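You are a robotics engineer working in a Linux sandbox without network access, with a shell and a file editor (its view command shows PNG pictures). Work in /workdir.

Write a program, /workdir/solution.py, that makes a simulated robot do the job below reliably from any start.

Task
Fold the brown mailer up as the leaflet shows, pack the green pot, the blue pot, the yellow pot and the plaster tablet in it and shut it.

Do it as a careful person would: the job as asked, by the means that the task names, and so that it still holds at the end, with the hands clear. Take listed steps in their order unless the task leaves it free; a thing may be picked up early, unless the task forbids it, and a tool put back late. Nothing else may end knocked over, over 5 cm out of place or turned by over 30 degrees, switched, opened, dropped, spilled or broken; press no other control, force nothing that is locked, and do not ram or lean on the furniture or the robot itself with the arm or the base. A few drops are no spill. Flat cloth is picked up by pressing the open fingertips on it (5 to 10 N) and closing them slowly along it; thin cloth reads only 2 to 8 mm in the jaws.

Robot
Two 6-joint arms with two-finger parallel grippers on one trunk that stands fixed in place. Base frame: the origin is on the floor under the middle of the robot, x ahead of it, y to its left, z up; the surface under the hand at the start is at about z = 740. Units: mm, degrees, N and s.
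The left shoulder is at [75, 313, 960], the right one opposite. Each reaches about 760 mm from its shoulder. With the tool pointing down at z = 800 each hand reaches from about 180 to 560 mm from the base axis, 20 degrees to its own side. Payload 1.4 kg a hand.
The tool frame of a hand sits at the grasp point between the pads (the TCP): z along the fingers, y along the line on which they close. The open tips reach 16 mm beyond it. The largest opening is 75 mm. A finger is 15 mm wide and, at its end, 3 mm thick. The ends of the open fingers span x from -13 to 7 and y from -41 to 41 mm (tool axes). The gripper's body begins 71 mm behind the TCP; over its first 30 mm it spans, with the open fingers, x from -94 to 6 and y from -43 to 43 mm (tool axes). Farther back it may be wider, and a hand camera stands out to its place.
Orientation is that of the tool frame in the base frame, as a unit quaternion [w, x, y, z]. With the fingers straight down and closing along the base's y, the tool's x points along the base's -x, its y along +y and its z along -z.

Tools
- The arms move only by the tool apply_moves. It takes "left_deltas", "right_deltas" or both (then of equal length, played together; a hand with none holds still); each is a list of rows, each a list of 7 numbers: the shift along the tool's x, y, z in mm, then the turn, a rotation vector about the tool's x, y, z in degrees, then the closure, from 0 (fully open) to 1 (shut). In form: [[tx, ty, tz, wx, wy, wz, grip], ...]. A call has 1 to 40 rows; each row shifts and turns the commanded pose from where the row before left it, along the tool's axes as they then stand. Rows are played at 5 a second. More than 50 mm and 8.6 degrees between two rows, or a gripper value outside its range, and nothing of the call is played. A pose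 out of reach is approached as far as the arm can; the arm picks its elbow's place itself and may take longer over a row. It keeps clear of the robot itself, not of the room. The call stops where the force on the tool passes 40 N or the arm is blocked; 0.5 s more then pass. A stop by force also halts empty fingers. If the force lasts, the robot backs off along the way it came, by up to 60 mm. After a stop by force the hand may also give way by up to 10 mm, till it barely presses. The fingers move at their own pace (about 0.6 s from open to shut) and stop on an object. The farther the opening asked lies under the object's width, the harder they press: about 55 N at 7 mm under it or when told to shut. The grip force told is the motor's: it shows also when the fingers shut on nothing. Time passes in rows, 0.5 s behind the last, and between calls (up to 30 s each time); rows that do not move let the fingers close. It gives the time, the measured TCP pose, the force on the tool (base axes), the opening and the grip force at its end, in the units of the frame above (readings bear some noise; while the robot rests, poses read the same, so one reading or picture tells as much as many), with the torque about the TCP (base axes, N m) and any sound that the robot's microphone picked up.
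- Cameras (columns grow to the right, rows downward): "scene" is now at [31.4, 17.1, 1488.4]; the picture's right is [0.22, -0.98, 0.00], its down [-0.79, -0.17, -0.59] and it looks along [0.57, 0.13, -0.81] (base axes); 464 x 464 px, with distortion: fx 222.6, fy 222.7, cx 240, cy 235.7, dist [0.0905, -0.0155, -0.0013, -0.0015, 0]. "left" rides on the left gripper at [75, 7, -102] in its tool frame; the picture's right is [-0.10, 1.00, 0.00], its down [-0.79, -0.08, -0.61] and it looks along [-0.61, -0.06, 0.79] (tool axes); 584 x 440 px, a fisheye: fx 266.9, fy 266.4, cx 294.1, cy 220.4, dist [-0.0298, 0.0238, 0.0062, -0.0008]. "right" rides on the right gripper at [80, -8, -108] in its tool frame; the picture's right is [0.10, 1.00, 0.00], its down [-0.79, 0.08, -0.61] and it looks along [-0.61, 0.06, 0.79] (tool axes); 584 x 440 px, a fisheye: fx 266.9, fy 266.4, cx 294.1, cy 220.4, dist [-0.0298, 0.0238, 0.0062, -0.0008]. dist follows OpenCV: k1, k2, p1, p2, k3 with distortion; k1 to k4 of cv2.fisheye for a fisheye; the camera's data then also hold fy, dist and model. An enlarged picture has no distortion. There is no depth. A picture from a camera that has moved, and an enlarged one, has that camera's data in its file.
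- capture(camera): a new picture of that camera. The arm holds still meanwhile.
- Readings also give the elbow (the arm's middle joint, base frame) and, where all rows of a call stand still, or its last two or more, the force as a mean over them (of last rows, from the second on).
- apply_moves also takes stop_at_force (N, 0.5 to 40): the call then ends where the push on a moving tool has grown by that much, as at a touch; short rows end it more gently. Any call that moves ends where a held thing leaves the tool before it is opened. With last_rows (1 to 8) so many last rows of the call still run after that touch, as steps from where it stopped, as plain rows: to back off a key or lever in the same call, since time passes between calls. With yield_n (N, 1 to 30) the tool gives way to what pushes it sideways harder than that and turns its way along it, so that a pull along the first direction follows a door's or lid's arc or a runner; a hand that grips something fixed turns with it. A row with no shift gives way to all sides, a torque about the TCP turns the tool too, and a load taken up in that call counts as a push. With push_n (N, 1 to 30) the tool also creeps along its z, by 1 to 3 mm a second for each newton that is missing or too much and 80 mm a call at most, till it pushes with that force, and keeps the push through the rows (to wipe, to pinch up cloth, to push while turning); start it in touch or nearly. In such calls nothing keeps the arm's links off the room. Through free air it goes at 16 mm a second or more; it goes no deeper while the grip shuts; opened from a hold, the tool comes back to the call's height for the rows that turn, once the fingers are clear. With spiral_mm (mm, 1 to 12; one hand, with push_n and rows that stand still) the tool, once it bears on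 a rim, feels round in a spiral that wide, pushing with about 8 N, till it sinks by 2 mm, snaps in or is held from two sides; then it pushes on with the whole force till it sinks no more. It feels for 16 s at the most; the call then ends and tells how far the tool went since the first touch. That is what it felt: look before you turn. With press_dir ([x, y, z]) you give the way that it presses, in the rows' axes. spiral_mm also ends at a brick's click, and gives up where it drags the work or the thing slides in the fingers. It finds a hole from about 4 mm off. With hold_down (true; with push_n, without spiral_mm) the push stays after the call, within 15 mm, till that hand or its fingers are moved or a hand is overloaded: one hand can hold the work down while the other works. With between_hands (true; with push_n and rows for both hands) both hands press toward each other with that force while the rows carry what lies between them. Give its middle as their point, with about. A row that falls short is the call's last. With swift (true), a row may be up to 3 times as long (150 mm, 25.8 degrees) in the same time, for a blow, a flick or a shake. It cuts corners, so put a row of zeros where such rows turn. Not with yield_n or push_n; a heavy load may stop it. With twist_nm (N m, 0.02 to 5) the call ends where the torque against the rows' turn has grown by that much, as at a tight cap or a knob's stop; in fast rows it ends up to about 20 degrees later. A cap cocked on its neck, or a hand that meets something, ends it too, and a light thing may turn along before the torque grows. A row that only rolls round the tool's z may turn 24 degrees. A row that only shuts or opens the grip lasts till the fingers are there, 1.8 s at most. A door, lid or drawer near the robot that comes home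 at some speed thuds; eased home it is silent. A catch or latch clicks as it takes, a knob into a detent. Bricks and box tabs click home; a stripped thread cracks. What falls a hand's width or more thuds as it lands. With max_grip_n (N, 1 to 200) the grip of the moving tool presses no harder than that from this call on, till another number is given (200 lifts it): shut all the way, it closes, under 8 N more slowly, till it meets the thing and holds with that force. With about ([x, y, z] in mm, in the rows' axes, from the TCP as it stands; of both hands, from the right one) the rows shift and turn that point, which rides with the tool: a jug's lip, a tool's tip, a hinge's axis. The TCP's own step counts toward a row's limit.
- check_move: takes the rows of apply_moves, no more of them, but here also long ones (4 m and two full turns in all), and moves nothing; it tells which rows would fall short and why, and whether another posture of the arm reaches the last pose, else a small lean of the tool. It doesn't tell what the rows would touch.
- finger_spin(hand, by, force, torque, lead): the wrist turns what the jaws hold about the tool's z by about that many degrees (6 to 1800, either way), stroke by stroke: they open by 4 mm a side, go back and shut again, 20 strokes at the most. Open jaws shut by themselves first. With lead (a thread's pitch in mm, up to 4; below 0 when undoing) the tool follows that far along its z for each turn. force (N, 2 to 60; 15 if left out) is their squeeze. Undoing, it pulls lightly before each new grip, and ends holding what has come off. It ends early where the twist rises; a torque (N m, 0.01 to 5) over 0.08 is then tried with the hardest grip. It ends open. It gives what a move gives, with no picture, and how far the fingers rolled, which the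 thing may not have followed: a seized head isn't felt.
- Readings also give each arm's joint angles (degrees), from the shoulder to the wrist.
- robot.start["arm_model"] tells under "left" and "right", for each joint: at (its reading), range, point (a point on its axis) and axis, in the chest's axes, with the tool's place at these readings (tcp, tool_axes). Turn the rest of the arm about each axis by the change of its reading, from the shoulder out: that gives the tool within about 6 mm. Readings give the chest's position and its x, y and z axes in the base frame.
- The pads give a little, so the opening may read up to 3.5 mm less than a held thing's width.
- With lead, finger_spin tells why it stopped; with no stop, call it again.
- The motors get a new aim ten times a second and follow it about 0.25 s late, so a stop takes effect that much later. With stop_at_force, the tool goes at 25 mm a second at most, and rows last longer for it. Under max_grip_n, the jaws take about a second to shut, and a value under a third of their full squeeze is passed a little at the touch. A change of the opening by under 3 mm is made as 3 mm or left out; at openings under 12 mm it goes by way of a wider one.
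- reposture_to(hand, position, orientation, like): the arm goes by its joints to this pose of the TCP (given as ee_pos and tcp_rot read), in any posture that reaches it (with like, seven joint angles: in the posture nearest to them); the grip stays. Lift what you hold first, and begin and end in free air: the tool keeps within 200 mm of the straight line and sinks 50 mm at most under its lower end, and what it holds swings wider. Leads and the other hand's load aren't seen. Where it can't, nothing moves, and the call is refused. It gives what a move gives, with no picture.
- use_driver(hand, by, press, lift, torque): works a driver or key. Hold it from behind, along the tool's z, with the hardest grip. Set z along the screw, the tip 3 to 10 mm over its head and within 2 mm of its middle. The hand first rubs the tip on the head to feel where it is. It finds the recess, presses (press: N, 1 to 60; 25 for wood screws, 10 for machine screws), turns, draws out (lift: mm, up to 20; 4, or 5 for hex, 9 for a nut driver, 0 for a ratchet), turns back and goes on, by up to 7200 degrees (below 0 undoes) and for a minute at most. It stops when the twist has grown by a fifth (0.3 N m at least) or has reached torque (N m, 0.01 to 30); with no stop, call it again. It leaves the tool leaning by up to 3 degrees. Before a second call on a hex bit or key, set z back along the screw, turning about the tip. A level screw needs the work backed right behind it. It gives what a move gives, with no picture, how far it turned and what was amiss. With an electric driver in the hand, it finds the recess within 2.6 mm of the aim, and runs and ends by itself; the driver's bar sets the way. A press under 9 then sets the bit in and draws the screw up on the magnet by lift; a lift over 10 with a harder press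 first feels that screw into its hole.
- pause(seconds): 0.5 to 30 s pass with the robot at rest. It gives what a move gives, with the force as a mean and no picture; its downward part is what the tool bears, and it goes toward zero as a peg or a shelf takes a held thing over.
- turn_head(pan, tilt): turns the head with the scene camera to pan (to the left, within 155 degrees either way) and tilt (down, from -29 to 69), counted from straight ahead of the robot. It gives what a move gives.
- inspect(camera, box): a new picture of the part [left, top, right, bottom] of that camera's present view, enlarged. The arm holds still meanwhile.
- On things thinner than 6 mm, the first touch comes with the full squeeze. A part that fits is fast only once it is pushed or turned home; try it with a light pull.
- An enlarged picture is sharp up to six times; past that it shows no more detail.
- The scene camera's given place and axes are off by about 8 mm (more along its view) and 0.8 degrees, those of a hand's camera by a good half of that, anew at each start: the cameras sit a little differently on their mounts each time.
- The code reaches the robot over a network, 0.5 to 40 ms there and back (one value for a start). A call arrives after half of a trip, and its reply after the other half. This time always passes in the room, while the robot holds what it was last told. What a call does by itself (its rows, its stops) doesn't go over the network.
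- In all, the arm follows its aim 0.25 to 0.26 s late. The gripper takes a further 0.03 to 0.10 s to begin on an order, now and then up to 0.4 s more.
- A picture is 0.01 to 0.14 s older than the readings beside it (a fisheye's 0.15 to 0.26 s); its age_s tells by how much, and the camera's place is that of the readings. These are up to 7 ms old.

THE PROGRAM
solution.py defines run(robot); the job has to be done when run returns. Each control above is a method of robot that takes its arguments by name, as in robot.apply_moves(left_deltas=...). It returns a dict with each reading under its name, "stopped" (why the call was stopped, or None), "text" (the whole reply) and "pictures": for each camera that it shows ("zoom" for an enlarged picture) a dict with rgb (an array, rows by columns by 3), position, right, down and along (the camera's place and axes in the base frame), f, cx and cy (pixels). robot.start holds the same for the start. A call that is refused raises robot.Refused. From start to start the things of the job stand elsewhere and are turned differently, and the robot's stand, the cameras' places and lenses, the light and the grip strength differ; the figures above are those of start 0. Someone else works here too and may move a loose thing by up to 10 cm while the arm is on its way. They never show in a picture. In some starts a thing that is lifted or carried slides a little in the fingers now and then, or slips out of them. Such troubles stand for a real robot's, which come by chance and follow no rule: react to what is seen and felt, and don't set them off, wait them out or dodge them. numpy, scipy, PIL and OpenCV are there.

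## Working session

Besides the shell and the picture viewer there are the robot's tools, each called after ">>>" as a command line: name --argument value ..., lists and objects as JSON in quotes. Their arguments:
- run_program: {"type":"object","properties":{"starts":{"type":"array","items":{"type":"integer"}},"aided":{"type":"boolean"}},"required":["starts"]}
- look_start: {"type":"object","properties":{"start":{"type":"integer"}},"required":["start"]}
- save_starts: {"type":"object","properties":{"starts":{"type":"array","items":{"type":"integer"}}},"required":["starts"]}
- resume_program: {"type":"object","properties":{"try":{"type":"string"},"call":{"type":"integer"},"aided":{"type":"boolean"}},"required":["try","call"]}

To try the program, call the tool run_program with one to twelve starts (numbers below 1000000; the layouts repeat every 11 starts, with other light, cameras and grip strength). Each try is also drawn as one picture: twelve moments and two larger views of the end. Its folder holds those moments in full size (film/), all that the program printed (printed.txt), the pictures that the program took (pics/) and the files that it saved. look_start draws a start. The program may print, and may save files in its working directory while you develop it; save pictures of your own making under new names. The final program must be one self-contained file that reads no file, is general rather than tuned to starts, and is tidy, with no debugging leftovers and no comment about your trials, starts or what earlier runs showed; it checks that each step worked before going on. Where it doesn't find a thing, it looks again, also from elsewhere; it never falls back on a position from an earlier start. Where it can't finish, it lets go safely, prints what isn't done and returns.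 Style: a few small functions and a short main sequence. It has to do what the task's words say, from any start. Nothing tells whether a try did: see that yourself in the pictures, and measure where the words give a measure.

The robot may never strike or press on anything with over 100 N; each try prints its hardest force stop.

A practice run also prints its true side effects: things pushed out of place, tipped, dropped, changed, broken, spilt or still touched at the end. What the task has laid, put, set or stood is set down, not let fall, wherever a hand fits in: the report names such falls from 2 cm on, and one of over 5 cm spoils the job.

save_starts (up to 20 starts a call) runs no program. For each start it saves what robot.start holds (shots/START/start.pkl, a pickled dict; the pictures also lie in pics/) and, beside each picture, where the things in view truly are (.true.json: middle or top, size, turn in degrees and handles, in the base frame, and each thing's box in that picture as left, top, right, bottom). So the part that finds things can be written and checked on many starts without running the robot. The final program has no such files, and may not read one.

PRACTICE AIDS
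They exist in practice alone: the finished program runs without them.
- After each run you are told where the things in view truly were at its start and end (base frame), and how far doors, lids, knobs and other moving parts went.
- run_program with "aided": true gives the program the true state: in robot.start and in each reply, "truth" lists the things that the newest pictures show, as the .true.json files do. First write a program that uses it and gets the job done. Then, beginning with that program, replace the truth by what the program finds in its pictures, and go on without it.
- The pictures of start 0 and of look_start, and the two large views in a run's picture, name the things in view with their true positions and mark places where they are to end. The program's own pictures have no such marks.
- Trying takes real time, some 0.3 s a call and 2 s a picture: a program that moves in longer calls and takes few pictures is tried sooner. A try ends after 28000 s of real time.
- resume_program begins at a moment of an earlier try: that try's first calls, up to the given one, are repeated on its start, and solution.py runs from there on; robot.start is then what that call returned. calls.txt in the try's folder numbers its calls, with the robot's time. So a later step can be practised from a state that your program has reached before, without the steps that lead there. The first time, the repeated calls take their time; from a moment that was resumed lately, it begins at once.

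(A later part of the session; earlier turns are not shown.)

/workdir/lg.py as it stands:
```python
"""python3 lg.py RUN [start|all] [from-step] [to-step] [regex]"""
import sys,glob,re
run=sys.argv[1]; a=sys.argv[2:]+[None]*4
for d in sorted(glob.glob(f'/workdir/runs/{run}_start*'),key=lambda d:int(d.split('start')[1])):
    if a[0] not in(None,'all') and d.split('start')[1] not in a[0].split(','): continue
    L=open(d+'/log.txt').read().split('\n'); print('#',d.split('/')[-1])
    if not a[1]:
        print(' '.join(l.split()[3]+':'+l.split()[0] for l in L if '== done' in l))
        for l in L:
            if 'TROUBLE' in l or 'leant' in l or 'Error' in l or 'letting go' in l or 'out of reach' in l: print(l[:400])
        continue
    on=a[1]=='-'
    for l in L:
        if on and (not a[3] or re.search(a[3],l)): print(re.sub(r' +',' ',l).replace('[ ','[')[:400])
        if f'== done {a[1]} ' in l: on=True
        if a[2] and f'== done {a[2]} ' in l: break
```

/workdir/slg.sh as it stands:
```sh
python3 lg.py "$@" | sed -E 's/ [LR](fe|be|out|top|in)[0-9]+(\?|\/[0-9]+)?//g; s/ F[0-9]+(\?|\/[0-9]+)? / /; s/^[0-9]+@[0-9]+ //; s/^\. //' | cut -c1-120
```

```bash
cd /workdir; for s in 56 57 58 59 60 61 62 63 64; do sh slg.sh 091 $s wing shut 'fold_flap 14[89]|fold_flap 155|look fold_flap|look shut|TROUBLE|leave_wing' | grep -v "fold_flap 148.*flap[4-7][0-9]$" | cut -c1-105 | head -34; done
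```

```text
# 091_start56
look fold_flap r q0.69 [384 26 -90] err [-1.7 0.5 -0.1] B90 flap36/40 Lwing161/166 Rwing93
fold_flap 148 r [35 15 169] off [0 4 2] w41.0 F 9 lid8 flap46 Lwing167
fold_flap 148 r [34 -4 141] off [1 13 9] w40.6 F 10 flap88
fold_flap 148 r [34 -8 133] off [1 19 12] w40.6 F 11 lid10 flap100
fold_flap 149 r [35 8 130] off [1 6 10] w40.7 F 10 flap115
look fold_flap r q0.85 [388 26 -92] err [0.6 -0.8 -0.1] B96/91 lid3/10 flap109/115 Lwing161/167 Rwing92
leave_wing 105 l [215 10 150] off [-2 -2 -1] w45.1 F 4 Lwing100
look shut l q0.77 [393 26 -93] err [4.4 0.1 0.2] B95/91 lid7/12 flap112 Lwing99 Rwing91
TROUBLE shut the lid is not shut
# 091_start57
look fold_flap r q0.83 [387 31 -91] err [1.5 2.5 -0.2] B91 flap36 Lwing163/168 Rwing95
fold_flap 148 r [35 13 169] off [-4 5 0] w44.0 F 14 B91 lid8 flap45 Lwing170
fold_flap 148 r [44 -9 138] off [-12 19 14] w40.6 F 13 flap85
fold_flap 148 r [46 -14 129] off [-14 24 19] w40.6 F 12 flap96
fold_flap 149 l [72 36 98] off [2 5 -4] w7.6 F 7 lid4 flap128 Lwing167
fold_flap 149 r [35 8 125] off [1 -3 -6] w38.1 F 3 
fold_flap 149 r [35 8 125] off [1 -3 -6] w38.1 F 3 
look fold_flap r q0.82 [388 32 -94] err [3.8 0.1 -0.3] B91? lid4 flap125 Lwing163/167 Rwing90/96
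fold_flap 155 r [36 4 131] off [0 -1 -14] w38.1 F 4 
look fold_flap r q0.86 [387 32 -94] err [2.3 0.9 -0.3] B92? lid4 flap125/128 Lwing163/167 Rwing88/96
fold_flap 155 r [37 0 137] off [2 -1 -21] w38.1 F 6 
look fold_flap r q0.81 [381 31 -94] err [2. 1.9 0. ] B92? flap125/128 Lwing163/167 Rwing88/96
fold_flap 155 r [35 1 145] off [5 -1 -23] w38.1 F 7 
look fold_flap r q0.84 [376 26 -94] err [1.8 3.1 -0. ] B92? flap123/128 Lwing163 Rwing90/96
fold_flap 155 r [34 2 150] off [4 0 -24] w38.1 F 9 lid2 Lwing164
look fold_flap r q0.80 [373 20 -94] err [0.9 3.2 -0.3] B93? flap121/128 Lwing163 Rwing94
fold_flap 155 r [34 1 152] off [5 0 -25] w38.1 F 6 Lwing161
look fold_flap r q0.75 [371 15 -94] err [0.1 2.7 0.3] B93? flap119/128 Lwing163 Rwing95
fold_flap 155 r [34 -1 154] off [4 2 -25] w38.1 F 11 Lwing158
look fold_flap r q0.65 [369 5 -95] err [-0.7 -2.1 0.1] B93? flap117/128 Lwing163/158 Rwing95
fold_flap 155 r [30 -2 155] off [8 0 -26] w38.4 F 5 Lwing145
look fold_flap r q0.59 [361 -4 -95] err [-0.7 -2.3 0. ] B92? flap112/128 Lwing163/145 Rwing94
leave_wing 105 l [215 10 150] off [0 1 1] w45.4 F 7 
look shut l q0.62 [361 -5 -95] err [-0.7 -3. -0.1] B93 flap114/128 Lwing146 Rwing92/96
TROUBLE shut the left wing does not stand right
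look fold_flap r q0.87 [380 25 -89] err [1.5 1.6 -0.3] B90 flap58/61 Lwing167/171 Rwing93
fold_flap 148 r [33 12 164] off [3 -5 -10] w40.9 F 11 lid4 flap88
fold_flap 148 r [32 10 160] off [5 -4 -11] w40.9 F 6 flap95
fold_flap 148 r [30 8 156] off [7 -1 -11] w40.9 F 9 flap101
fold_flap 148 r [29 6 152] off [8 1 -10] w41.2 F 1 flap106
fold_flap 149 r [35 8 152] off [4 -2 -10] w41.2 F 8 
look fold_flap r q0.88 [380 26 -90] err [1.9 1.4 0.2] B91 lid3 flap101/106 Lwing167/172 Rwing92/96
fold_flap 155 r [36 9 150] off [4 -3 -10] w41.2 F 4 
# 091_start58
look fold_flap r q0.84 [378 27 -89] err [3. 2.6 -0.3] B91 flap36 Lwing162/166 Rwing94
fold_flap 148 r [35 14 169] off [-2 5 0] w43.6 F 9 lid6 flap46 Lwing168
fold_flap 148 r [40 -7 140] off [-7 16 12] w40.8 F 11 flap85
fold_flap 148 r [41 -11 131] off [-9 21 17] w40.8 F 12 flap99
fold_flap 149 l [76 36 99] off [3 1 -5] w8.0 F 2 lid2 flap128 Lwing165
fold_flap 149 r [35 8 125] off [3 -3 -7] w38.0 F 2 
fold_flap 149 r [35 8 125] off [3 -3 -7] w38.0 F 2 
look fold_flap r q0.97 [374 26 -91] err [1.1 1.3 -0.3] B92 flap127/121 Lwing162 Rwing91/96
fold_flap 155 r [35 9 133] off [3 1 -15] w38.8 F 5 lid-1 flap125
look fold_flap r q0.92 [371 28 -90] err [1.2 3.2 0. ] B92 flap122 Lwing162 Rwing90/96
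fold_flap 155 r [37 7 139] off [5 1 -20] w38.8 F 6 Lwing162
look fold_flap r q0.87 [368 26 -91] err [1.3 4.6 -0.2] B93 flap122/125 Lwing162 Rwing89/96
fold_flap 155 r [36 6 144] off [7 2 -20] w38.8 F 7 Lwing155
look fold_flap r q0.75 [366 21 -91] err [0.3 8. 0.4] B93 flap120/126 Lwing161/154 Rwing86/96
fold_flap 155 r [35 6 147] off [8 3 -22] w38.4 F 7 Lwing146
look fold_flap r q0.69 [366 19 -91] err [0.5 12. 0. ] B93 flap119/126 Lwing161/145 Rwing84/96
fold_flap 155 r [39 5 148] off [9 2 -22] w38.4 F 5 Lwing142
look fold_flap r q0.65 [362 9 -92] err [0.5 7.9 -0.3] B93 flap107/126 Lwing161/142 Rwing85/96
leave_wing 105 l [215 10 150] off [0 0 2] w44.8 F 6 
look shut l q0.61 [353 -3 -91] err [-2.9 -0.9 0.2] B93 lid-5 flap108/126 Lwing110/142 Rwing92/96
TROUBLE shut the arms were in each other's way
# 091_start59
look fold_flap r q0.91 [415 32 -89] err [2.2 -0.2 0.3] B91 flap36/39 Lwing164 Rwing96
fold_flap 148 r [35 2 141] off [0 4 9] w40.9 F 11 flap88
fold_flap 148 r [35 0 134] off [0 8 10] w40.9 F 11 flap105
fold_flap 149 r [35 8 132] off [1 2 8] w40.9 F 9 flap112
look fold_flap r q0.96 [413 33 -92] err [2.8 -1. 0.8] B95/91 lid2/8 flap108/112 Lwing164/167 Rwing93/97
leave_wing 105 l [215 10 150] off [1 0 2] w44.6 F 2 Lwing100
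look shut l q0.62 [409 33 -92] err [-1.8 -1.1 0.5] B94/91 lid4/8 flap103/112 Lwing96/100 Rwing91/97
# 091_start60
look fold_flap r q0.81 [379 -29 -90] err [1.2 2. 0.2] B91 lid3 flap35/38 Lwing166 Rwing94
fold_flap 148 r [35 12 168] off [-2 5 1] w44.0 F 7 lid7 flap45 Lwing168
fold_flap 148 r [38 -3 149] off [-4 11 5] w44.0 F 10 flap80
fold_flap 148 r [39 -6 141] off [-6 14 10] w40.8 F 11 flap90
fold_flap 148 r [41 -10 133] off [-8 18 13] w40.8 F 11 flap101
fold_flap 149 r [35 8 129] off [4 -9 -8] w41.2 F 6 flap122
look fold_flap r q0.75 [380 -28 -93] err [5.5 1.8 -0.3] B92? lid4 flap120/125 Lwing166 Rwing93/96
fold_flap 155 r [37 5 134] off [4 -5 -14] w39.0 F 3 lid5 flap125 Lwing165
look fold_flap r q0.88 [377 -26 -93] err [2.3 3.1 -0.2] B92? lid3 flap124 Lwing166 Rwing92/96
fold_flap 155 r [38 3 140] off [3 -2 -20] w39.0 F 6 
look fold_flap r q0.84 [376 -26 -93] err [2.2 2.8 0.4] B93? lid2 flap124 Lwing166 Rwing92/96
fold_flap 155 l [70 37 95] off [3 -3 -5] w8.0 F 1 
fold_flap 155 r [39 1 146] off [4 -3 -15] w39.2 F 6 
fold_flap 155 r [39 1 146] off [4 -3 -15] w39.2 F 6 
look fold_flap r q0.71 [371 -32 -94] err [1.7 7.2 0.9] B94? flap121/125 Lwing166 Rwing94
fold_flap 155 r [37 2 150] off [5 -1 -18] w39.2 F 6 lid3 Lwing162
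look fold_flap r q0.67 [370 -36 -94] err [0.9 6.4 0.5] B94? flap119/125 Lwing166/162 Rwing96
fold_flap 155 r [37 0 153] off [5 0 -18] w39.2 F 5 Lwing160
look fold_flap r q0.54 [370 -39 -94] err [0.4 8. 1. ] B94? flap115/125 Lwing166/159 Rwing96
fold_flap 155 r [38 -1 155] off [5 0 -18] w39.5 F 6 Lwing156
look fold_flap r q0.52 [370 -43 -95] err [0.9 7.3 0.8] B94? flap113/125 Lwing166/155 Rwing94
leave_wing 105 l [215 10 150] off [1 2 2] w45.2 F 3 lid1 Lwing139
look shut l q0.52 [360 -58 -96] err [-2.8 -6.6 -0. ] B93 flap116/124 Lwing136/139 Rwing92/96
TROUBLE shut the left wing does not stand right
look fold_flap r q0.83 [379 -32 -89] err [0.4 2.3 0.3] B90 flap56/60 Lwing165 Rwing94
fold_flap 148 r [34 12 163] off [3 -7 -8] w41.0 F 7 lid5 flap85
fold_flap 148 r [32 11 159] off [6 -5 -10] w41.0 F 5 flap92
fold_flap 148 r [30 10 154] off [7 -2 -10] w41.0 F 7 flap101
fold_flap 148 r [28 7 151] off [8 0 -10] w41.0 F 3 flap106
fold_flap 149 r [35 8 151] off [3 -2 -9] w41.0 F 6 
look fold_flap r q0.89 [381 -31 -90] err [2.6 2. -0.4] B92 lid3 flap101/104 Lwing165/169 Rwing92/96
fold_flap 155 r [37 7 148] off [4 -2 -10] w41.0 F 5 
look fold_flap r q0.86 [382 -31 -90] err [3.5 1.7 -0.4] B93 lid2/6 flap105 Lwing165/169 Rwing91/96
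# 091_start61
look fold_flap r q0.88 [382 -12 -89] err [1.5 1.6 0. ] B91 flap35 Lwing160/164 Rwing96
fold_flap 148 r [35 -4 139] off [0 12 10] w40.8 F 10 lid8 flap92
fold_flap 148 r [35 -8 132] off [-2 12 10] w40.8 F 9 flap108
fold_flap 149 l [74 39 99] off [4 -1 -8] w8.0 F 1 lid0 flap121
fold_flap 149 r [35 8 132] off [3 -2 -6] w39.2 F 5 flap124
fold_flap 149 r [35 8 132] off [3 -2 -6] w39.2 F 5 
look fold_flap r q0.91 [379 -11 -90] err [3.7 1.2 0.3] B91 flap123 Lwing160/164 Rwing93/98
fold_flap 155 r [35 7 139] off [2 -1 -13] w40.0 F 6 
look fold_flap r q0.92 [378 -10 -90] err [2.7 2.4 0.4] B92 flap121 Lwing160/164 Rwing93/98
fold_flap 155 r [36 4 145] off [3 -1 -18] w40.5 F 6 flap121
look fold_flap r q0.91 [377 -11 -91] err [2.4 3.1 -0.2] B92 flap120 Lwing160 Rwing93/98
fold_flap 155 r [35 4 150] off [5 0 -19] w40.5 F 7 Lwing160
look fold_flap r q0.90 [375 -16 -91] err [2.3 3.5 0.3] B92 flap118 Lwing160 Rwing93/98
fold_flap 155 r [35 4 152] off [5 0 -20] w40.5 F 6 Lwing157
look fold_flap r q0.86 [374 -20 -92] err [2. 2.9 -0.3] B92 flap117/120 Lwing160/156 Rwing92/98
fold_flap 155 r [36 4 153] off [5 0 -21] w40.5 F 8 Lwing154
look fold_flap r q0.87 [373 -22 -92] err [1.9 3.2 0.2] B92 flap117/120 Lwing160/153 Rwing95
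fold_flap 155 r [36 5 154] off [6 0 -20] w40.8 F 6 Lwing146
look fold_flap r q0.89 [372 -28 -93] err [1.2 3. -0.2] B92 flap116/120 Lwing160/144 Rwing93/98
fold_flap 155 r [35 5 155] off [8 -2 -21] w40.8 F 4 Lwing129
look fold_flap r q0.91 [368 -33 -93] err [1.9 3.4 0.3] B91 flap116/120 Lwing159/129 Rwing92/98
fold_flap 155 r [33 9 156] off [10 -8 -22] w40.8 F 8 lid-3
look fold_flap r q0.91 [360 -37 -93] err [1.5 3. -0.3] B90 flap115/120 Lwing159/129 Rwing91/98
fold_flap 155 r [32 16 157] off [10 -9 -23] w40.8 F 4 
look fold_flap r q0.88 [358 -39 -93] err [1.7 3.6 0.2] B90 flap116/120 Lwing159/129 Rwing91/98
fold_flap 155 r [32 18 158] off [10 -9 -23] w40.8 F 4 
look fold_flap r q0.81 [356 -40 -92] err [2.2 7. 0.8] B90 flap115/120 Lwing159/129 Rwing86/98
fold_flap 155 r [35 20 158] off [9 -10 -23] w40.8 F 6 
look fold_flap r q0.79 [354 -43 -92] err [1.9 7.2 0.2] B90 flap116/120 Lwing159/129 Rwing91/98
fold_flap 155 r [36 20 159] off [8 -10 -23] w40.8 F 4 
TROUBLE shut the flap does not follow the finger
look fold_flap r q0.92 [381 -9 -90] err [2.5 1.2 -0.6] B90 flap51/54 Lwing164/169 Rwing96
fold_flap 148 r [34 10 164] off [3 -4 -9] w41.0 F 8 flap86
# 091_start62
look fold_flap r q0.88 [382 -36 -90] err [1.6 1.7 -0.2] B90 flap39 Lwing166 Rwing95
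fold_flap 148 r [40 0 143] off [-6 5 7] w40.9 F 10 flap90
fold_flap 148 r [41 -1 135] off [-6 8 7] w40.9 F 11 lid8 flap110
fold_flap 149 l [73 40 98] off [5 -2 -7] w8.1 F 4 lid2 flap125
fold_flap 149 r [35 8 134] off [5 -8 -11] w38.9 F 4 Lwing164
fold_flap 149 r [35 8 134] off [5 -8 -11] w38.9 F 4 
look fold_flap r q0.92 [377 -36 -94] err [2.8 -0.3 -0.6] B92 flap125 Lwing166 Rwing94/97
fold_flap 155 r [34 10 141] off [5 -6 -19] w38.9 F 7 
look fold_flap r q0.93 [376 -35 -94] err [1.8 2. -0.6] B93 flap125 Lwing166/163 Rwing93/97
fold_flap 155 r [34 7 148] off [8 -4 -21] w39.2 F 9 Lwing160
look fold_flap r q0.89 [374 -40 -94] err [0. 2.5 -0.8] B92 flap122 Lwing166/159 Rwing94/97
fold_flap 155 r [32 7 153] off [9 -3 -21] w39.2 F 5 Lwing155
look fold_flap r q0.76 [373 -44 -94] err [0.9 4.9 -0.1] B92 flap121/124 Lwing166/154 Rwing99
fold_flap 155 r [34 7 155] off [8 -2 -21] w39.2 F 7 Lwing148
look fold_flap r q0.73 [373 -47 -95] err [0.5 7.8 -0.4] B92 flap119/124 Lwing166/148 Rwing92/97
fold_flap 155 r [37 5 156] off [9 -2 -22] w39.5 F 5 lid-1 Lwing139
look fold_flap r q0.66 [371 -49 -95] err [0.9 10.9 0.4] B92 flap117/124 Lwing166/138 Rwing96
fold_flap 155 r [40 6 156] off [11 -5 -21] w39.5 F 4 
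look fold_flap r q0.64 [367 -57 -95] err [1. 7.8 -0.5] B92 flap112/124 Lwing166/138 Rwing91/97
leave_wing 105 l [215 10 150] off [0 -1 0] w44.8 F 3 
look shut l q0.54 [366 -67 -95] err [-0.8 -3.5 -0.1] B92 lid-5 flap108/124 Lwing138 Rwing89/97
TROUBLE shut the left wing does not stand right
look fold_flap r q0.87 [377 -39 -90] err [1.7 0.8 -0.7] B90 flap55/59 Lwing164 Rwing95
fold_flap 148 r [32 12 165] off [6 -7 -10] w41.2 F 7 flap85
fold_flap 148 r [30 11 161] off [9 -6 -13] w40.9 F 6 flap96
fold_flap 148 r [27 10 158] off [11 -4 -13] w41.2 F 3 flap100
fold_flap 148 r [24 9 154] off [12 -3 -13] w41.2 F 4 flap104
fold_flap 149 r [35 8 154] off [5 -4 -13] w41.2 F 8 lid4
look fold_flap r q0.95 [378 -37 -91] err [1.5 1. -0.5] B91 flap103 Lwing164 Rwing91/97
fold_flap 155 r [36 10 152] off [5 -6 -12] w41.2 F 6 
look fold_flap r q0.95 [377 -38 -91] err [1.3 0.9 -0.5] B91 flap104 Lwing164 Rwing91/97
fold_flap 155 r [36 12 150] off [5 -6 -11] w41.2 F 4 flap107
look fold_flap r q0.95 [377 -37 -91] err [1.1 1.1 -0.5] B91 flap106 Lwing164 Rwing92/97
# 091_start63
look fold_flap r q0.92 [377 31 -90] err [2.8 0.6 -0.6] B90 flap37 Lwing163/168 Rwing94
fold_flap 148 r [35 -1 141] off [0 8 8] w40.8 F 8 flap90
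fold_flap 148 r [35 -4 134] off [0 12 10] w40.6 F 11 flap100
fold_flap 149 r [35 8 132] off [1 4 7] w40.8 F 8 flap113
look fold_flap r q0.95 [377 33 -92] err [2.6 0.1 -0.7] B93 lid4/7 flap108/113 Lwing163/168 Rwing92/96
leave_wing 105 l [215 10 150] off [-1 0 4] w44.7 F 5 Lwing101
look shut l q0.78 [373 33 -92] err [-1.1 0.2 -0.8] B94 lid5/9 flap103/112 Lwing100 Rwing93/96
# 091_start64
look fold_flap r q0.89 [379 24 -91] err [1.3 -0.2 0.4] B91 flap37 Lwing160/164 Rwing94
fold_flap 148 r [37 7 160] off [-5 6 2] w43.8 F 9 lid8 flap60 Lwing167
fold_flap 148 r [42 -5 141] off [-9 14 9] w40.8 F 8 flap85
fold_flap 148 r [43 -9 133] off [-10 18 12] w40.8 F 11 flap98
fold_flap 149 r [35 8 130] off [-1 3 4] w41.0 F 6 lid6 flap119 Lwing164
look fold_flap r q0.54 [379 20 -94] err [0.4 -6.5 0.1] B94? lid2/6 flap119 Lwing160/164 Rwing90/95
fold_flap 155 r [32 5 136] off [3 -3 -8] w38.0 F 9 flap122
look fold_flap r q0.90 [381 26 -94] err [3.8 -0.1 0.8] B94? lid3 flap119/122 Lwing160/165 Rwing90/95
fold_flap 155 r [38 0 140] off [3 -2 -14] w38.2 F 6 
look fold_flap r q0.85 [381 27 -94] err [3.7 0.7 0.7] B94? lid3/6 flap120 Lwing160/165 Rwing91/95
fold_flap 155 r [38 -2 145] off [4 0 -17] w38.5 F 6 flap118
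look fold_flap r q0.82 [381 27 -94] err [3. 0.6 0.6] B94? lid3 flap117 Lwing160/165 Rwing90/95
fold_flap 155 l [72 31 96] off [4 -1 -8] w8.2 F 8 flap114
fold_flap 155 r [38 -3 148] off [4 1 -15] w38.5 F 6 flap112
fold_flap 155 r [38 -3 148] off [4 1 -15] w38.5 F 6 
look fold_flap r q0.80 [378 27 -94] err [3.3 0.7 0.2] B94? lid2 flap111 Lwing160/164 Rwing88/95
leave_wing 105 l [215 10 150] off [-1 1 2] w44.8 F 3 Lwing98
look shut l q0.88 [376 26 -94] err [1.3 1. -0.2] B95/92 lid1/6 flap107/110 Lwing97 Rwing90/95
TROUBLE shut the lid is not shut
TROUBLE shut a place is out of reach
```

```bash
cd /workdir; for s in 56 64 63 59; do sh slg.sh 091 $s wing shut 'lower_lid|TROUBLE|^!' | cut -c1-125 | head -24; done
```

```text
# 091_start56
lower_lid 173 r [35 12 120] off [4 -10 -3] w34.0 F 6 flap134
lower_lid 173 r [32 13 126] off [8 -8 -16] w33.7 F 6 lid5
lower_lid 173 r [28 -1 128] off [13 -9 -17] w34.0 F 8 lid9
lower_lid 173 r [23 -13 117] off [17 -4 -14] w34.0 F 9 lid16 flap136
look lower_lid r q0.57* [384 28 -92] err [0.6 3.3 -0.1] B93 lid37/16 flap130/136 Lwing95/99 Rwing90/94
lower_lid 173 r [19 -25 98] off [13 -1 -7] w34.2 F 6 lid27
lower_lid 173 r [22 -32 81] off [11 1 -6] w34.4 F 5 lid39
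lower_lid 173 r [24 -36 69] off [8 2 -1] w34.4 F 7 lid45
lower_lid 173 r [26 -38 56] off [6 4 5] w34.2 F 8 lid49
look lower_lid r q0.44* [362 34 -90] err [-3.3 1.3 -0.3] B94 lid61/49 flap98/135 Lwing95/99 Rwing90/94
lower_lid 177 r [29 -5 71] off [7 12 13] w35.1 F 11 lid52 flap134
lower_lid 177 r [28 -12 63] off [8 17 18] w35.3 F 11 lid55
lower_lid 177 r [27 -17 58] off [8 19 22] w35.6 F 12 
lower_lid 179 r [35 -18 69] off [0 35 26] w51.2 F 13 lid29 flap109
lower_lid 180 r [35 -20 51] off [0 35 26] w69.7 F 21 lid43 flap96
lower_lid 182 r [35 -20 155] off [5 1 -2] w68.3 F 3 lid29 flap80
TROUBLE shut the lid is not shut
# 091_start64
lower_lid 173 r [35 12 121] off [6 -7 -6] w34.5 F 6 flap134
lower_lid 173 r [30 11 129] off [11 -5 -16] w33.0 F 6 flap137
lower_lid 173 r [25 -4 129] off [13 -4 -13] w33.0 F 9 
lower_lid 173 r [22 -17 114] off [11 0 -8] w33.0 F 6 lid15
look lower_lid r q0.54 [368 35 -93] err [2.6 2.7 0.4] B88/92 lid43/15 flap93/138 Lwing97? Rwing88/95
lower_lid 173 r [23 -29 93] off [10 0 -3] w33.2 F 5 lid30
lower_lid 173 r [25 -34 76] off [8 0 -1] w33.2 F 8 lid41
lower_lid 173 r [27 -36 64] off [5 3 1] w35.5 F 7 lid46 flap133
lower_lid 173 r [29 -39 53] off [2 5 7] w35.5 F 11 lid50
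look lower_lid r q0.87 [348 42 -91] err [-0.5 2.2 -0.3] B93 lid48 flap134 Lwing96? Rwing86/95
lower_lid 177 r [32 -7 69] off [6 13 16] w36.5 F 8 lid53
lower_lid 177 r [30 -13 60] off [8 16 22] w37.2 F 11 lid56 flap130
lower_lid 177 r [28 -17 54] off [10 20 26] w37.5 F 12 lid58
lower_lid 179 r [35 -18 69] off [-2 36 28] w51.0 F 11 lid30 flap109
lower_lid 180 r [35 -20 51] off [-1 32 28] w71.2 F 23 lid47 flap88
lower_lid 182 l [200 51 150] off [1 2 2] w44.8 F 2 lid30 flap81
lower_lid 182 r [35 -20 155] off [1 0 2] w70.0 F 7 
lower_lid 182 r [35 -20 155] off [1 0 2] w70.0 F 7 
TROUBLE shut the lid is not shut
TROUBLE shut a place is out of reach
# 091_start63
lower_lid 173 r [35 12 122] off [2 -8 7] w34.0 F 8 lid15 flap118
lower_lid 173 r [33 12 118] off [4 -13 7] w34.2 F 8 lid20
lower_lid 173 r [32 2 108] off [5 -17 -5] w33.7 F 5 lid35
lower_lid 173 r [30 -6 104] off [6 -13 -7] w33.3 F 5 lid40
look lower_lid r q0.88 [384 33 -92] err [3.5 -0.6 -0.4] B92 lid37 flap117 Lwing103 Rwing91/96
lower_lid 173 r [30 -17 90] off [5 -7 -6] w33.7 F 6 lid49
lower_lid 173 r [30 -26 79] off [6 -3 -7] w34.0 F 5 lid56 flap116
lower_lid 173 r [29 -32 69] off [7 -3 -8] w33.8 F 6 lid65 flap112
lower_lid 173 r [28 -33 61] off [8 -4 -5] w34.7 F 6 lid69 flap108
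look lower_lid r q0.90 [392 36 -90] err [1.6 1.5 -0.9] B93 lid85/69 flap114/108 Lwing104/101 Rwing91/96
lower_lid 179 r [35 -18 69] off [2 4 0] w50.0 F 4 lid77 flap99
lower_lid 180 r [35 -20 51] off [4 5 2] w69.9 F 12 lid91 flap88
lower_lid 182 r [35 -20 155] off [4 2 0] w69.9 F 4 
# 091_start59
lower_lid 173 r [35 12 123] off [2 -6 -4] w34.2 F 5 flap132
lower_lid 173 r [34 10 127] off [3 -6 -10] w33.5 F 7 flap135
lower_lid 173 r [32 -3 124] off [4 -2 -8] w33.5 F 11 lid12
lower_lid 173 r [31 -19 109] off [4 3 -2] w33.7 F 7 lid21
look lower_lid r q0.57 [411 37 -92] err [0.8 3.4 0.7] B90 lid45/21 flap94/135 Lwing97 Rwing91/97
lower_lid 173 r [31 -33 87] off [6 6 1] w33.8 F 6 lid38
lower_lid 173 r [29 -40 72] off [8 0 -4] w33.8 F 8 lid56 flap129
lower_lid 173 r [27 -37 66] off [10 -5 -9] w33.8 F 8 lid67 flap126
lower_lid 173 r [26 -33 61] off [9 -5 -10] w34.7 F 6 lid70 flap124
look lower_lid r q0.77 [411 40 -91] err [1. 1.8 0.4] B93 lid67/70 flap129/124 Lwing97/100 Rwing88/97
lower_lid 179 r [35 -18 69] off [2 4 -2] w49.7 F 5 lid80 flap98
lower_lid 180 r [35 -20 51] off [2 7 2] w69.7 F 13 lid91 flap88
lower_lid 182 r [35 -20 155] off [3 1 -1] w69.7 F 3 
```

```bash
cd /workdir; cat src/b_card.py | head -110; cat hook.py
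```

```text
from a_geom import *

# ---------------------------------------------------------------- the mailer
# Its frame: origin on the table under the middle of the base, u to the right, v towards the lid, z up.

def both_sides(points):
    return points + [(-u, v) for u, v in points[::-1]]


def make_panels():
    """name: (parent, a point of the hinge, the way out from the hinge, outline in the flat blank)"""
    panels = {
        'base': (None, (0, 0), (0, 0), both_sides([(103.3, -49.2), (103.3, 49)])),
        'front': ('base', (0, -49.2), (0, -1), both_sides([(2, -89), (8, -92), (11, -100), (99.7, -100), (99.7, -49.2)])),
        'back': ('base', (0, 49), (0, 1), both_sides([(99.7, 49), (99.7, 100.3)])),
        'lid': ('back', (0, 100.3), (0, 1), both_sides([(91.7, 100.3), (91.7, 194.4)])),
        'flap': ('lid', (0, 194.4), (0, 1), both_sides([(87, 194.4), (87, 219), (84, 230), (77, 237), (67, 240)]))}
    ear = [(99.7, 51), (140, 51), (144.5, 55), (144.5, 82), (120, 97), (99.7, 98)]
    for h, s in SIGN.items():
        for name, parent, u, outline in (
                ('front ear', 'front', 99.7, [(u, -v) for u, v in ear]),
                ('back ear', 'back', 99.7, ear),
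                ('outer', 'base', 103.3, [(103.3, -50), (154.5, -50), (154.5, 50), (103.3, 50)]),
                ('top', h + ' outer', 154.5, [(154.5, -46), (161.2, -46), (161.2, 46), (154.5, 46)]),
                ('inner', h + ' top', 161.2, [(161.2, -46), (210, -43.5), (210, -10), (212.5, -10),
                                              (212.5, 10), (210, 10), (210, 43.5), (161.2, 46)]),
                ('wing', 'lid', 91.7, [(91.7, 103), (107, 109), (119, 119), (128, 132), (133, 146), (133, 174), (91.7, 189)])):
            panels[f'{h} {name}'] = (parent, (s * u, 0), (s, 0), [(s * a, b) for a, b in outline])
    return panels


PANELS = make_panels()
NAMES = list(PANELS)
HINGES = NAMES[1:]
MIDDLE = vec(0, 45, 0)            # of the flat blank
HINGE_POINT = np.array([(*PANELS[n][1], 0) for n in HINGES])
HINGE_AXIS = np.cross([(*PANELS[n][2], 0) for n in HINGES], Z)
RIM, FOLD, DARK = range(3)        # kinds of edge: card against the room, card against card, a finger's
OUTLINES = [np.c_[p[3], np.zeros(len(p[3]))] for p in PANELS.values()]


def make_tables():
    """Which hinges move each panel, a map of the flat blank, and samples of the panels' edges."""
    chain, chart, edges = np.eye(len(NAMES)), np.full((400, 480), 255, np.uint8), []
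    for k, (parent, _, _, _) in enumerate(PANELS.values()):
        if parent:
            chain[k] += chain[NAMES.index(parent)]
        P = OUTLINES[k]
        cv2.fillPoly(chart, [np.int32((P[:, :2] + (240, 130)) * 8)], k, shift=3)
        sense = np.sign(np.cross(P, np.roll(P, -1, 0))[:, 2].sum())
        for a, b in zip(P, np.roll(P, -1, 0)):
            n = round(np.linalg.norm(b - a) / 5)
            edges += [(k, *(a + (b - a) * (i + .5) / n), *(sense * unit(b - a))) for i in range(n)]
    edges = np.array(edges)
    return chain, chart, edges[:, 0].astype(int), edges[:, 1:4], edges[:, 4:]


CHAIN, CHART, EDGE_PANEL, EDGE_POINT, EDGE_WAY = make_tables()


def panel_at(flat):
    """The index of the panel at points of the flat blank, 255 for none."""
    i = np.clip(np.rint(flat[..., :2] + (240, 130)), 0, (479, 399)).astype(int)
    return CHART[i[..., 1], i[..., 0]]


EDGE_NEXT = panel_at(EDGE_POINT + 1.6 * np.cross(EDGE_WAY, Z))


def cast(poses, eye, P):
    """For rays from eye through P: the distance at which each meets each panel, inf where it misses."""
    rays, reach = unit(P - eye), np.full((len(poses), len(P)), np.inf)
    for k, pose in enumerate(poses):
        e, d = pose.inv()(eye), rays @ pose.Q
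        t = -e[2] / np.where(np.abs(d[:, 2]) < 1e-6, 1e-6, d[:, 2])
        hit = (t > 0) & (panel_at(e + d * t[:, None]) == k)
        reach[k, hit] = t[hit]
    return reach


def rigid_motion(P, about):
    """How points move per mm of shift and per degree of turn about a point."""
    arms = np.radians(np.cross(np.eye(3), (P - about)[:, None]))
    return np.concatenate([np.broadcast_to(np.eye(3), arms.shape), arms], 1)


class Mailer:
    """Where the mailer lies and how far each hinge is folded."""

    def __init__(self, pose, angles=None):
        self.pose, self.angles = pose, {**dict.fromkeys(HINGES, 0.), **(angles or {})}

    def folded(self, angles):
        return Mailer(self.pose, {**self.angles, **angles})

    def moved(self, d):
        return Mailer(self.pose.moved(d[:6], self.pose.p), {n: self.angles[n] + a for n, a in zip(HINGES, d[6:])})

    def panels(self):
        """The pose of each panel: from the flat blank to the room."""
        poses = {'base': self.pose @ Pose((0, 0, 1.5))}
        for name, p, axis in zip(HINGES, HINGE_POINT, HINGE_AXIS):
            Q = turn(axis * self.angles[name])
            poses[name] = poses[PANELS[name][0]] @ Pose(p - Q @ p, Q)
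        return list(poses.values())

    def place(self, name, u, v):
        """Where a point of a panel in the flat blank now is, in the mailer's frame."""
        return self.pose.inv()(self.panels()[NAMES.index(name)]((u, v, 0)))

"""Development wrapper: logs truth beside estimates, saves states and the data of each look."""
import sys,pickle,glob,os,io,re; sys.path.insert(0,'/workdir/src')
import j_main as J, f_move as F, g_lay as G
from j_main import *
np.set_printoptions(precision=1,suppress=True,linewidth=220)
TN={n:'brown mailer '+{'front':'front wall','back':'back wall','flap':'tuck flap'}.get(n,n.replace('outer','outer wall').replace('inner','inner wall').replace('top','wall top').replace('wing','lid wing')) for n in HINGES}
short=lambda n:n.replace('left ','L').replace('right ','R').replace('front ear','fe').replace('back ear','be').replace('outer','out').replace('inner','in').replace('front','F').replace('back','B')
class Spy:
    def __init__(s,robot,n=0): s.r=robot; s.n=n; s.start=robot.start; s.Refused=robot.Refused; s.truth={}; s.t=robot.start['clock']
    def __getattr__(s,name):
        def f(**k):
            r=getattr(s.r,name)(**k); s.n+=name!='check_move'; s.t=r.get('clock',s.t)
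            if name in('capture','inspect'): s.truth.update({t['name']:t for t in r.get('truth',[])})
            for k in r:
                if 'leant' in k or 'out of reach' in k or k=='heard': log('  !',k,str(r[k])[:110])
            return r
        return f
LOG=[]; SPY=None; SAVE=True
def log(*a):
    s=io.StringIO(); print(f'{SPY.n}@{SPY.t:.0f}',*a,file=s); LOG.append(s.getvalue())
    with open('log.txt','a') as f: f.write(s.getvalue())
def truth_of(T):
    t=T.get('brown mailer'); return (on_table(*t['centre'][:2],t['yaw']) if t else None),{n:T[TN[n]]['now'] for n in HINGES if TN[n] in T and 'now' in T[TN[n]]}
look0,settle0=Rig.look,F.settle; VIEWS=[]
def settle1(views,m,doubt):
    r=settle0(views,m,doubt); VIEWS.append(([(v.lens,v.pose,v.spheres) for v in views],m,doubt,r)); return r
F.settle=settle1
def look1(rig,hand=None,expect=None,doubt=None):
    SPY.truth={}; VIEWS.clear()
    try: return look0(rig,hand,expect,doubt)
    finally:
        if VIEWS:
            m,q=max((v[3] for v in VIEWS),key=lambda r:r[1]); tp,ta=truth_of(SPY.truth)
            if SAVE: pickle.dump((VIEWS[0],tp,ta,getattr(rig,'gauge',None)),open(f'look{SPY.n:04d}.pkl','wb'))
            e=(getattr(rig,'gauge',Pose())@m.pose).minus(tp)[[0,1,5]] if tp else ''
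            log('look',sys._getframe(1).f_code.co_name,hand.h[0] if hand else '-',f'q{q:.2f}'+'*'*(len(VIEWS)>1),np.round([*m.pose.p[:2],yaw_of(m.pose)]).astype(int),'err',e,' '.join(f'{short(n)}{a:.0f}'+(f'/{ta[n]:.0f}' if n in ta and abs(ta[n]-a)>3 else '' if n in ta else '?') for n,a in m.angles.items() if abs(a)>4 or abs(ta.get(n,0))>4))
Rig.look=look1
SEEN={}
def changes(rig):
    ta=truth_of({t['name']:t for t in rig.reply.get('truth',[])})[1]; out=[]
    for n,a in ta.items():
        if abs(a-SEEN.get(n,0))>1.9: out.append(f'{short(n)}{a:.0f}'); SEEN[n]=a
    return ' '.join(out)
move0=Rig.move
def move1(rig,ways,*a,**o):
    f=sys._getframe(1)
    while f.f_code.co_name in('go','travel','move1','let_go','home','insist','move','fuzzed','<lambda>'): f=f.f_back
    try: move0(rig,ways,*a,**o)
    finally:
        for hand in ways:
            M=rig.mailer.pose; want=hand.mirror*M.inv()(hand.aim.pose(hand.aim.tip)); T={t['name']:t for t in rig.reply.get('truth',[])}
            log('  .',f.f_code.co_name,f.f_lineno,hand.h[0],np.round(want).astype(int),'off',np.round(hand.tip()-want).astype(int),f'w{hand.width():.1f}','F',round(np.linalg.norm(rig.reply[hand.h+'_ft_force'])),changes(rig),*(['idle',np.round(rig.hands[OTHER[hand.h]].tip()).astype(int)] if f.f_code.co_name in('roll_side',) else []))
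Rig.move=move1
cal0=G.calibrate
def cal1(arms,blank,S):
    r=cal0(arms,blank,S); rig=arms[L].rig; tp=truth_of(SPY.truth)[0]
    if tp: rig.gauge=tp@r[0].inv()
    log('cal',len(S),round(r[2].cost),r[0].minus(tp)[[0,1,5]] if tp else '',r[1].p,*[(a.error,(a.told_mount.inv()@a.mount).p) for a in arms.values()]); return r
G.calibrate=cal1
def checkpoint(rig,name):
    rig.wait(.5); r,rig.robot=rig.robot,None; rep=rig.reply; rig.reply={k:v for k,v in rep.items() if k!='pictures'}
    if SAVE: pickle.dump((rig,SPY.n,name),open(f'state_{name}.pkl','wb'))
    rig.robot=r; log('== done',name,time.strftime('%X'))
def begin(robot,resume=None):
    global SPY
    if robot.start['clock']>0 and resume:
        for f in sorted(glob.glob('/workdir/runs/*/state_*.pkl'))[::-1]:
            rig,n,name=pickle.load(open(f,'rb'))
            if abs(rig.reply['clock']-robot.start['clock'])<.25 and np.allclose(rig.reply['left_ee_pos'],robot.start['left_ee_pos'],atol=1.5):
                SPY=rig.robot=Spy(robot,n); log('resumed',f); return rig,name
        raise SystemExit('no state')
    SPY=Spy(robot); return Rig(SPY),None

import i_shut as I
shut0=I.lid_is_shut
def shut1(rig):
    r=shut0(rig); log('SHUT?',r); return r
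I.lid_is_shut=shut1
```

```bash
cd /workdir; sh slg.sh 091 65 survey walls | cut -c1-130 | head -60; sh slg.sh 091 58 survey walls 'TROUBLE|slide|look' | head -20
```

```text
# 091_start65
pick 113 l [-91 303 130] off [-1 0 0] w74.9 F 7 
pick 122 l [-92 304 55] off [-1 1 -1] w74.9 F 4 
pick 123 l [-92 306 10] off [-1 2 -1] w74.9 F 4 
pick 124 l [-92 306 10] off [-1 4 -3] w34.6 F 2 
carry 143 l [-134 327 47] off [0 3 -2] w34.6 F 4 
set_down 148 l [-134 327 6] off [-1 2 0] w34.6 F 6 
set_down 150 l [-135 329 96] off [-2 0 1] w56.6 F 3 
search 72 l [-232 428 200] off [-1 2 -1] w74.6 F 8 
pick 113 r [-277 54 127] off [0 1 -2] w74.9 F 2 
pick 122 r [-280 55 52] off [0 1 -1] w74.9 F 3 
pick 123 r [-280 55 7] off [-1 2 -2] w74.9 F 4 
pick 124 r [-280 55 7] off [-1 2 -3] w47.4 F 1 
carry 143 r [-408 -16 45] off [2 3 -2] w47.4 F 3 
set_down 148 r [-408 -16 4] off [1 2 0] w47.4 F 5 
set_down 150 r [-407 -14 94] off [2 -2 1] w69.4 F 4 
search 72 r [-470 45 200] off [2 0 -1] w74.9 F 2 
pick 113 l [-179 220 130] off [-1 1 -1] w74.6 F 6 
pick 122 l [-180 222 55] off [-1 1 -1] w74.6 F 2 
pick 123 l [-182 223 10] off [-1 1 -2] w74.6 F 3 
pick 124 l [-182 223 10] off [-2 3 -3] w34.9 F 2 
carry 143 l [-199 212 48] off [-1 2 -2] w34.9 F 6 
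set_down 148 l [-199 212 7] off [-1 2 1] w34.9 F 6 
set_down 150 l [-200 214 98] off [-2 2 -3] w57.0 F 5 
search 72 l [-232 428 200] off [-2 2 -1] w74.9 F 4 
pick 113 r [-283 -49 130] off [3 0 0] w74.9 F 5 
pick 122 r [-286 -49 55] off [3 2 -1] w74.9 F 3 
pick 123 r [-288 -50 10] off [3 2 -1] w74.9 F 2 
pick 124 r [-288 -50 10] off [2 3 -3] w34.6 F 4 
carry 143 r [-285 -106 47] off [2 1 -1] w34.6 F 10 
set_down 148 r [-285 -106 6] off [2 0 1] w34.6 F 4 
set_down 150 r [-283 -106 97] off [1 1 -2] w56.6 F 4 
search 72 r [-470 45 200] off [3 0 -1] w74.6 F 7 
search 78 l [-223 298 260] off [-2 1 0] w74.9 F 3 
search 80 l [-232 428 200] off [-1 1 0] w74.9 F 5 
search 78 l [-39 197 260] off [0 0 -1] w74.9 F 5 
search 80 l [-232 428 200] off [-1 2 0] w74.9 F 4 
search 78 r [-356 -18 260] off [3 0 -2] w74.6 F 5 
search 80 r [-470 45 200] off [3 -1 -1] w74.6 F 5 
== done clear 18:51:17
look raise_walls - q0.97 [554 -9 61] err [-0.2 -0.1 0. ] 
look lay_square - q0.97 [554 -9 61] err [-0.3 -0.1 0. ] 
slide 265 l [-106 204 55] off [1 0 -2] w0.0 F 3 
slide 265 r [1 -113 55] off [4 2 2] w0.0 F 4 
slide 266 l [-106 204 -3] off [1 0 3] w0.0 F 5 
slide 266 r [1 -113 -3] off [4 1 10] w0.0 F 10 
slide 268 l [-89 191 -3] off [-7 9 3] w0.0 F 9 
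slide 268 r [1 -85 4] off [4 -9 5] w0.0 F 8 
slide 268 l [-73 223 -5] off [-12 -14 6] w0.0 F 7 
slide 268 r [-15 -54 5] off [6 -7 6] w0.0 F 10 
slide 268 l [-56 255 -1] off [-8 -16 2] w0.0 F 7 
slide 268 r [-32 -22 7] off [4 -6 3] w0.0 F 5 
slide 268 l [-40 286 -1] off [-6 -14 2] w0.0 F 9 
slide 268 r [-48 10 7] off [6 -5 3] w0.0 F 7 
slide 268 l [-68 263 -3] off [10 11 2] w0.0 F 5 
slide 268 r [-72 9 7] off [10 0 1] w0.0 F 2 
slide 268 l [-92 235 -5] off [17 27 4] w0.0 F 10 
slide 268 r [-94 12 5] off [11 1 3] w0.0 F 4 
slide 268 l [-111 203 4] off [1 0 0] w0.0 F 1 
slide 268 r [-115 21 4] off [7 0 3] w0.0 F 10 
# 091_start58
look raise_walls - q0.96 [544 139 94] err [-0.3 -0.1 0. ] 
look lay_square - q0.96 [543 139 94] err [-0.4 -0.1 0. ] 
slide 265 l [-161 -65 55] off [3 1 1] w0.0 F 3 
slide 265 r [-161 65 55] off [3 2 -2] w0.0 F 4 
slide 266 l [-161 -65 -3] off [3 1 7] w0.0 F 9 
slide 266 r [-161 65 -3] off [4 3 6] w0.0 F 4 
slide 268 l [-147 -50 1] off [0 -4 6] w0.0 F 6 
slide 268 r [-147 50 0] off [-10 17 3] w0.0 F 10 
slide 268 l [-117 -40 4] off [0 -3 4] w0.0 F 2 
slide 268 r [-176 61 2] off [4 3 2] w0.0 F 9 
slide 268 l [-88 -30 5] off [-1 -2 2] w0.0 F 2 
slide 268 r [-205 71 0] off [3 0 2] w0.0 F 8 
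slide 268 l [-59 -20 4] off [1 -2 3] w0.0 F 2 
slide 268 r [-234 81 -1] off [5 -3 2] w0.0 F 6 
slide 268 l [-75 21 4] off [1 -1 2] w0.0 F 11 
slide 268 r [-232 65 -3] off [3 12 4] w0.0 F 10 
slide 268 l [-85 64 2] off [2 -8 3] w0.0 F 8 
slide 268 r [-224 50 -2] off [-4 27 3] w0.0 F 8 
slide 268 l [-89 108 1] off [1 -9 4] w0.0 F 7 
```

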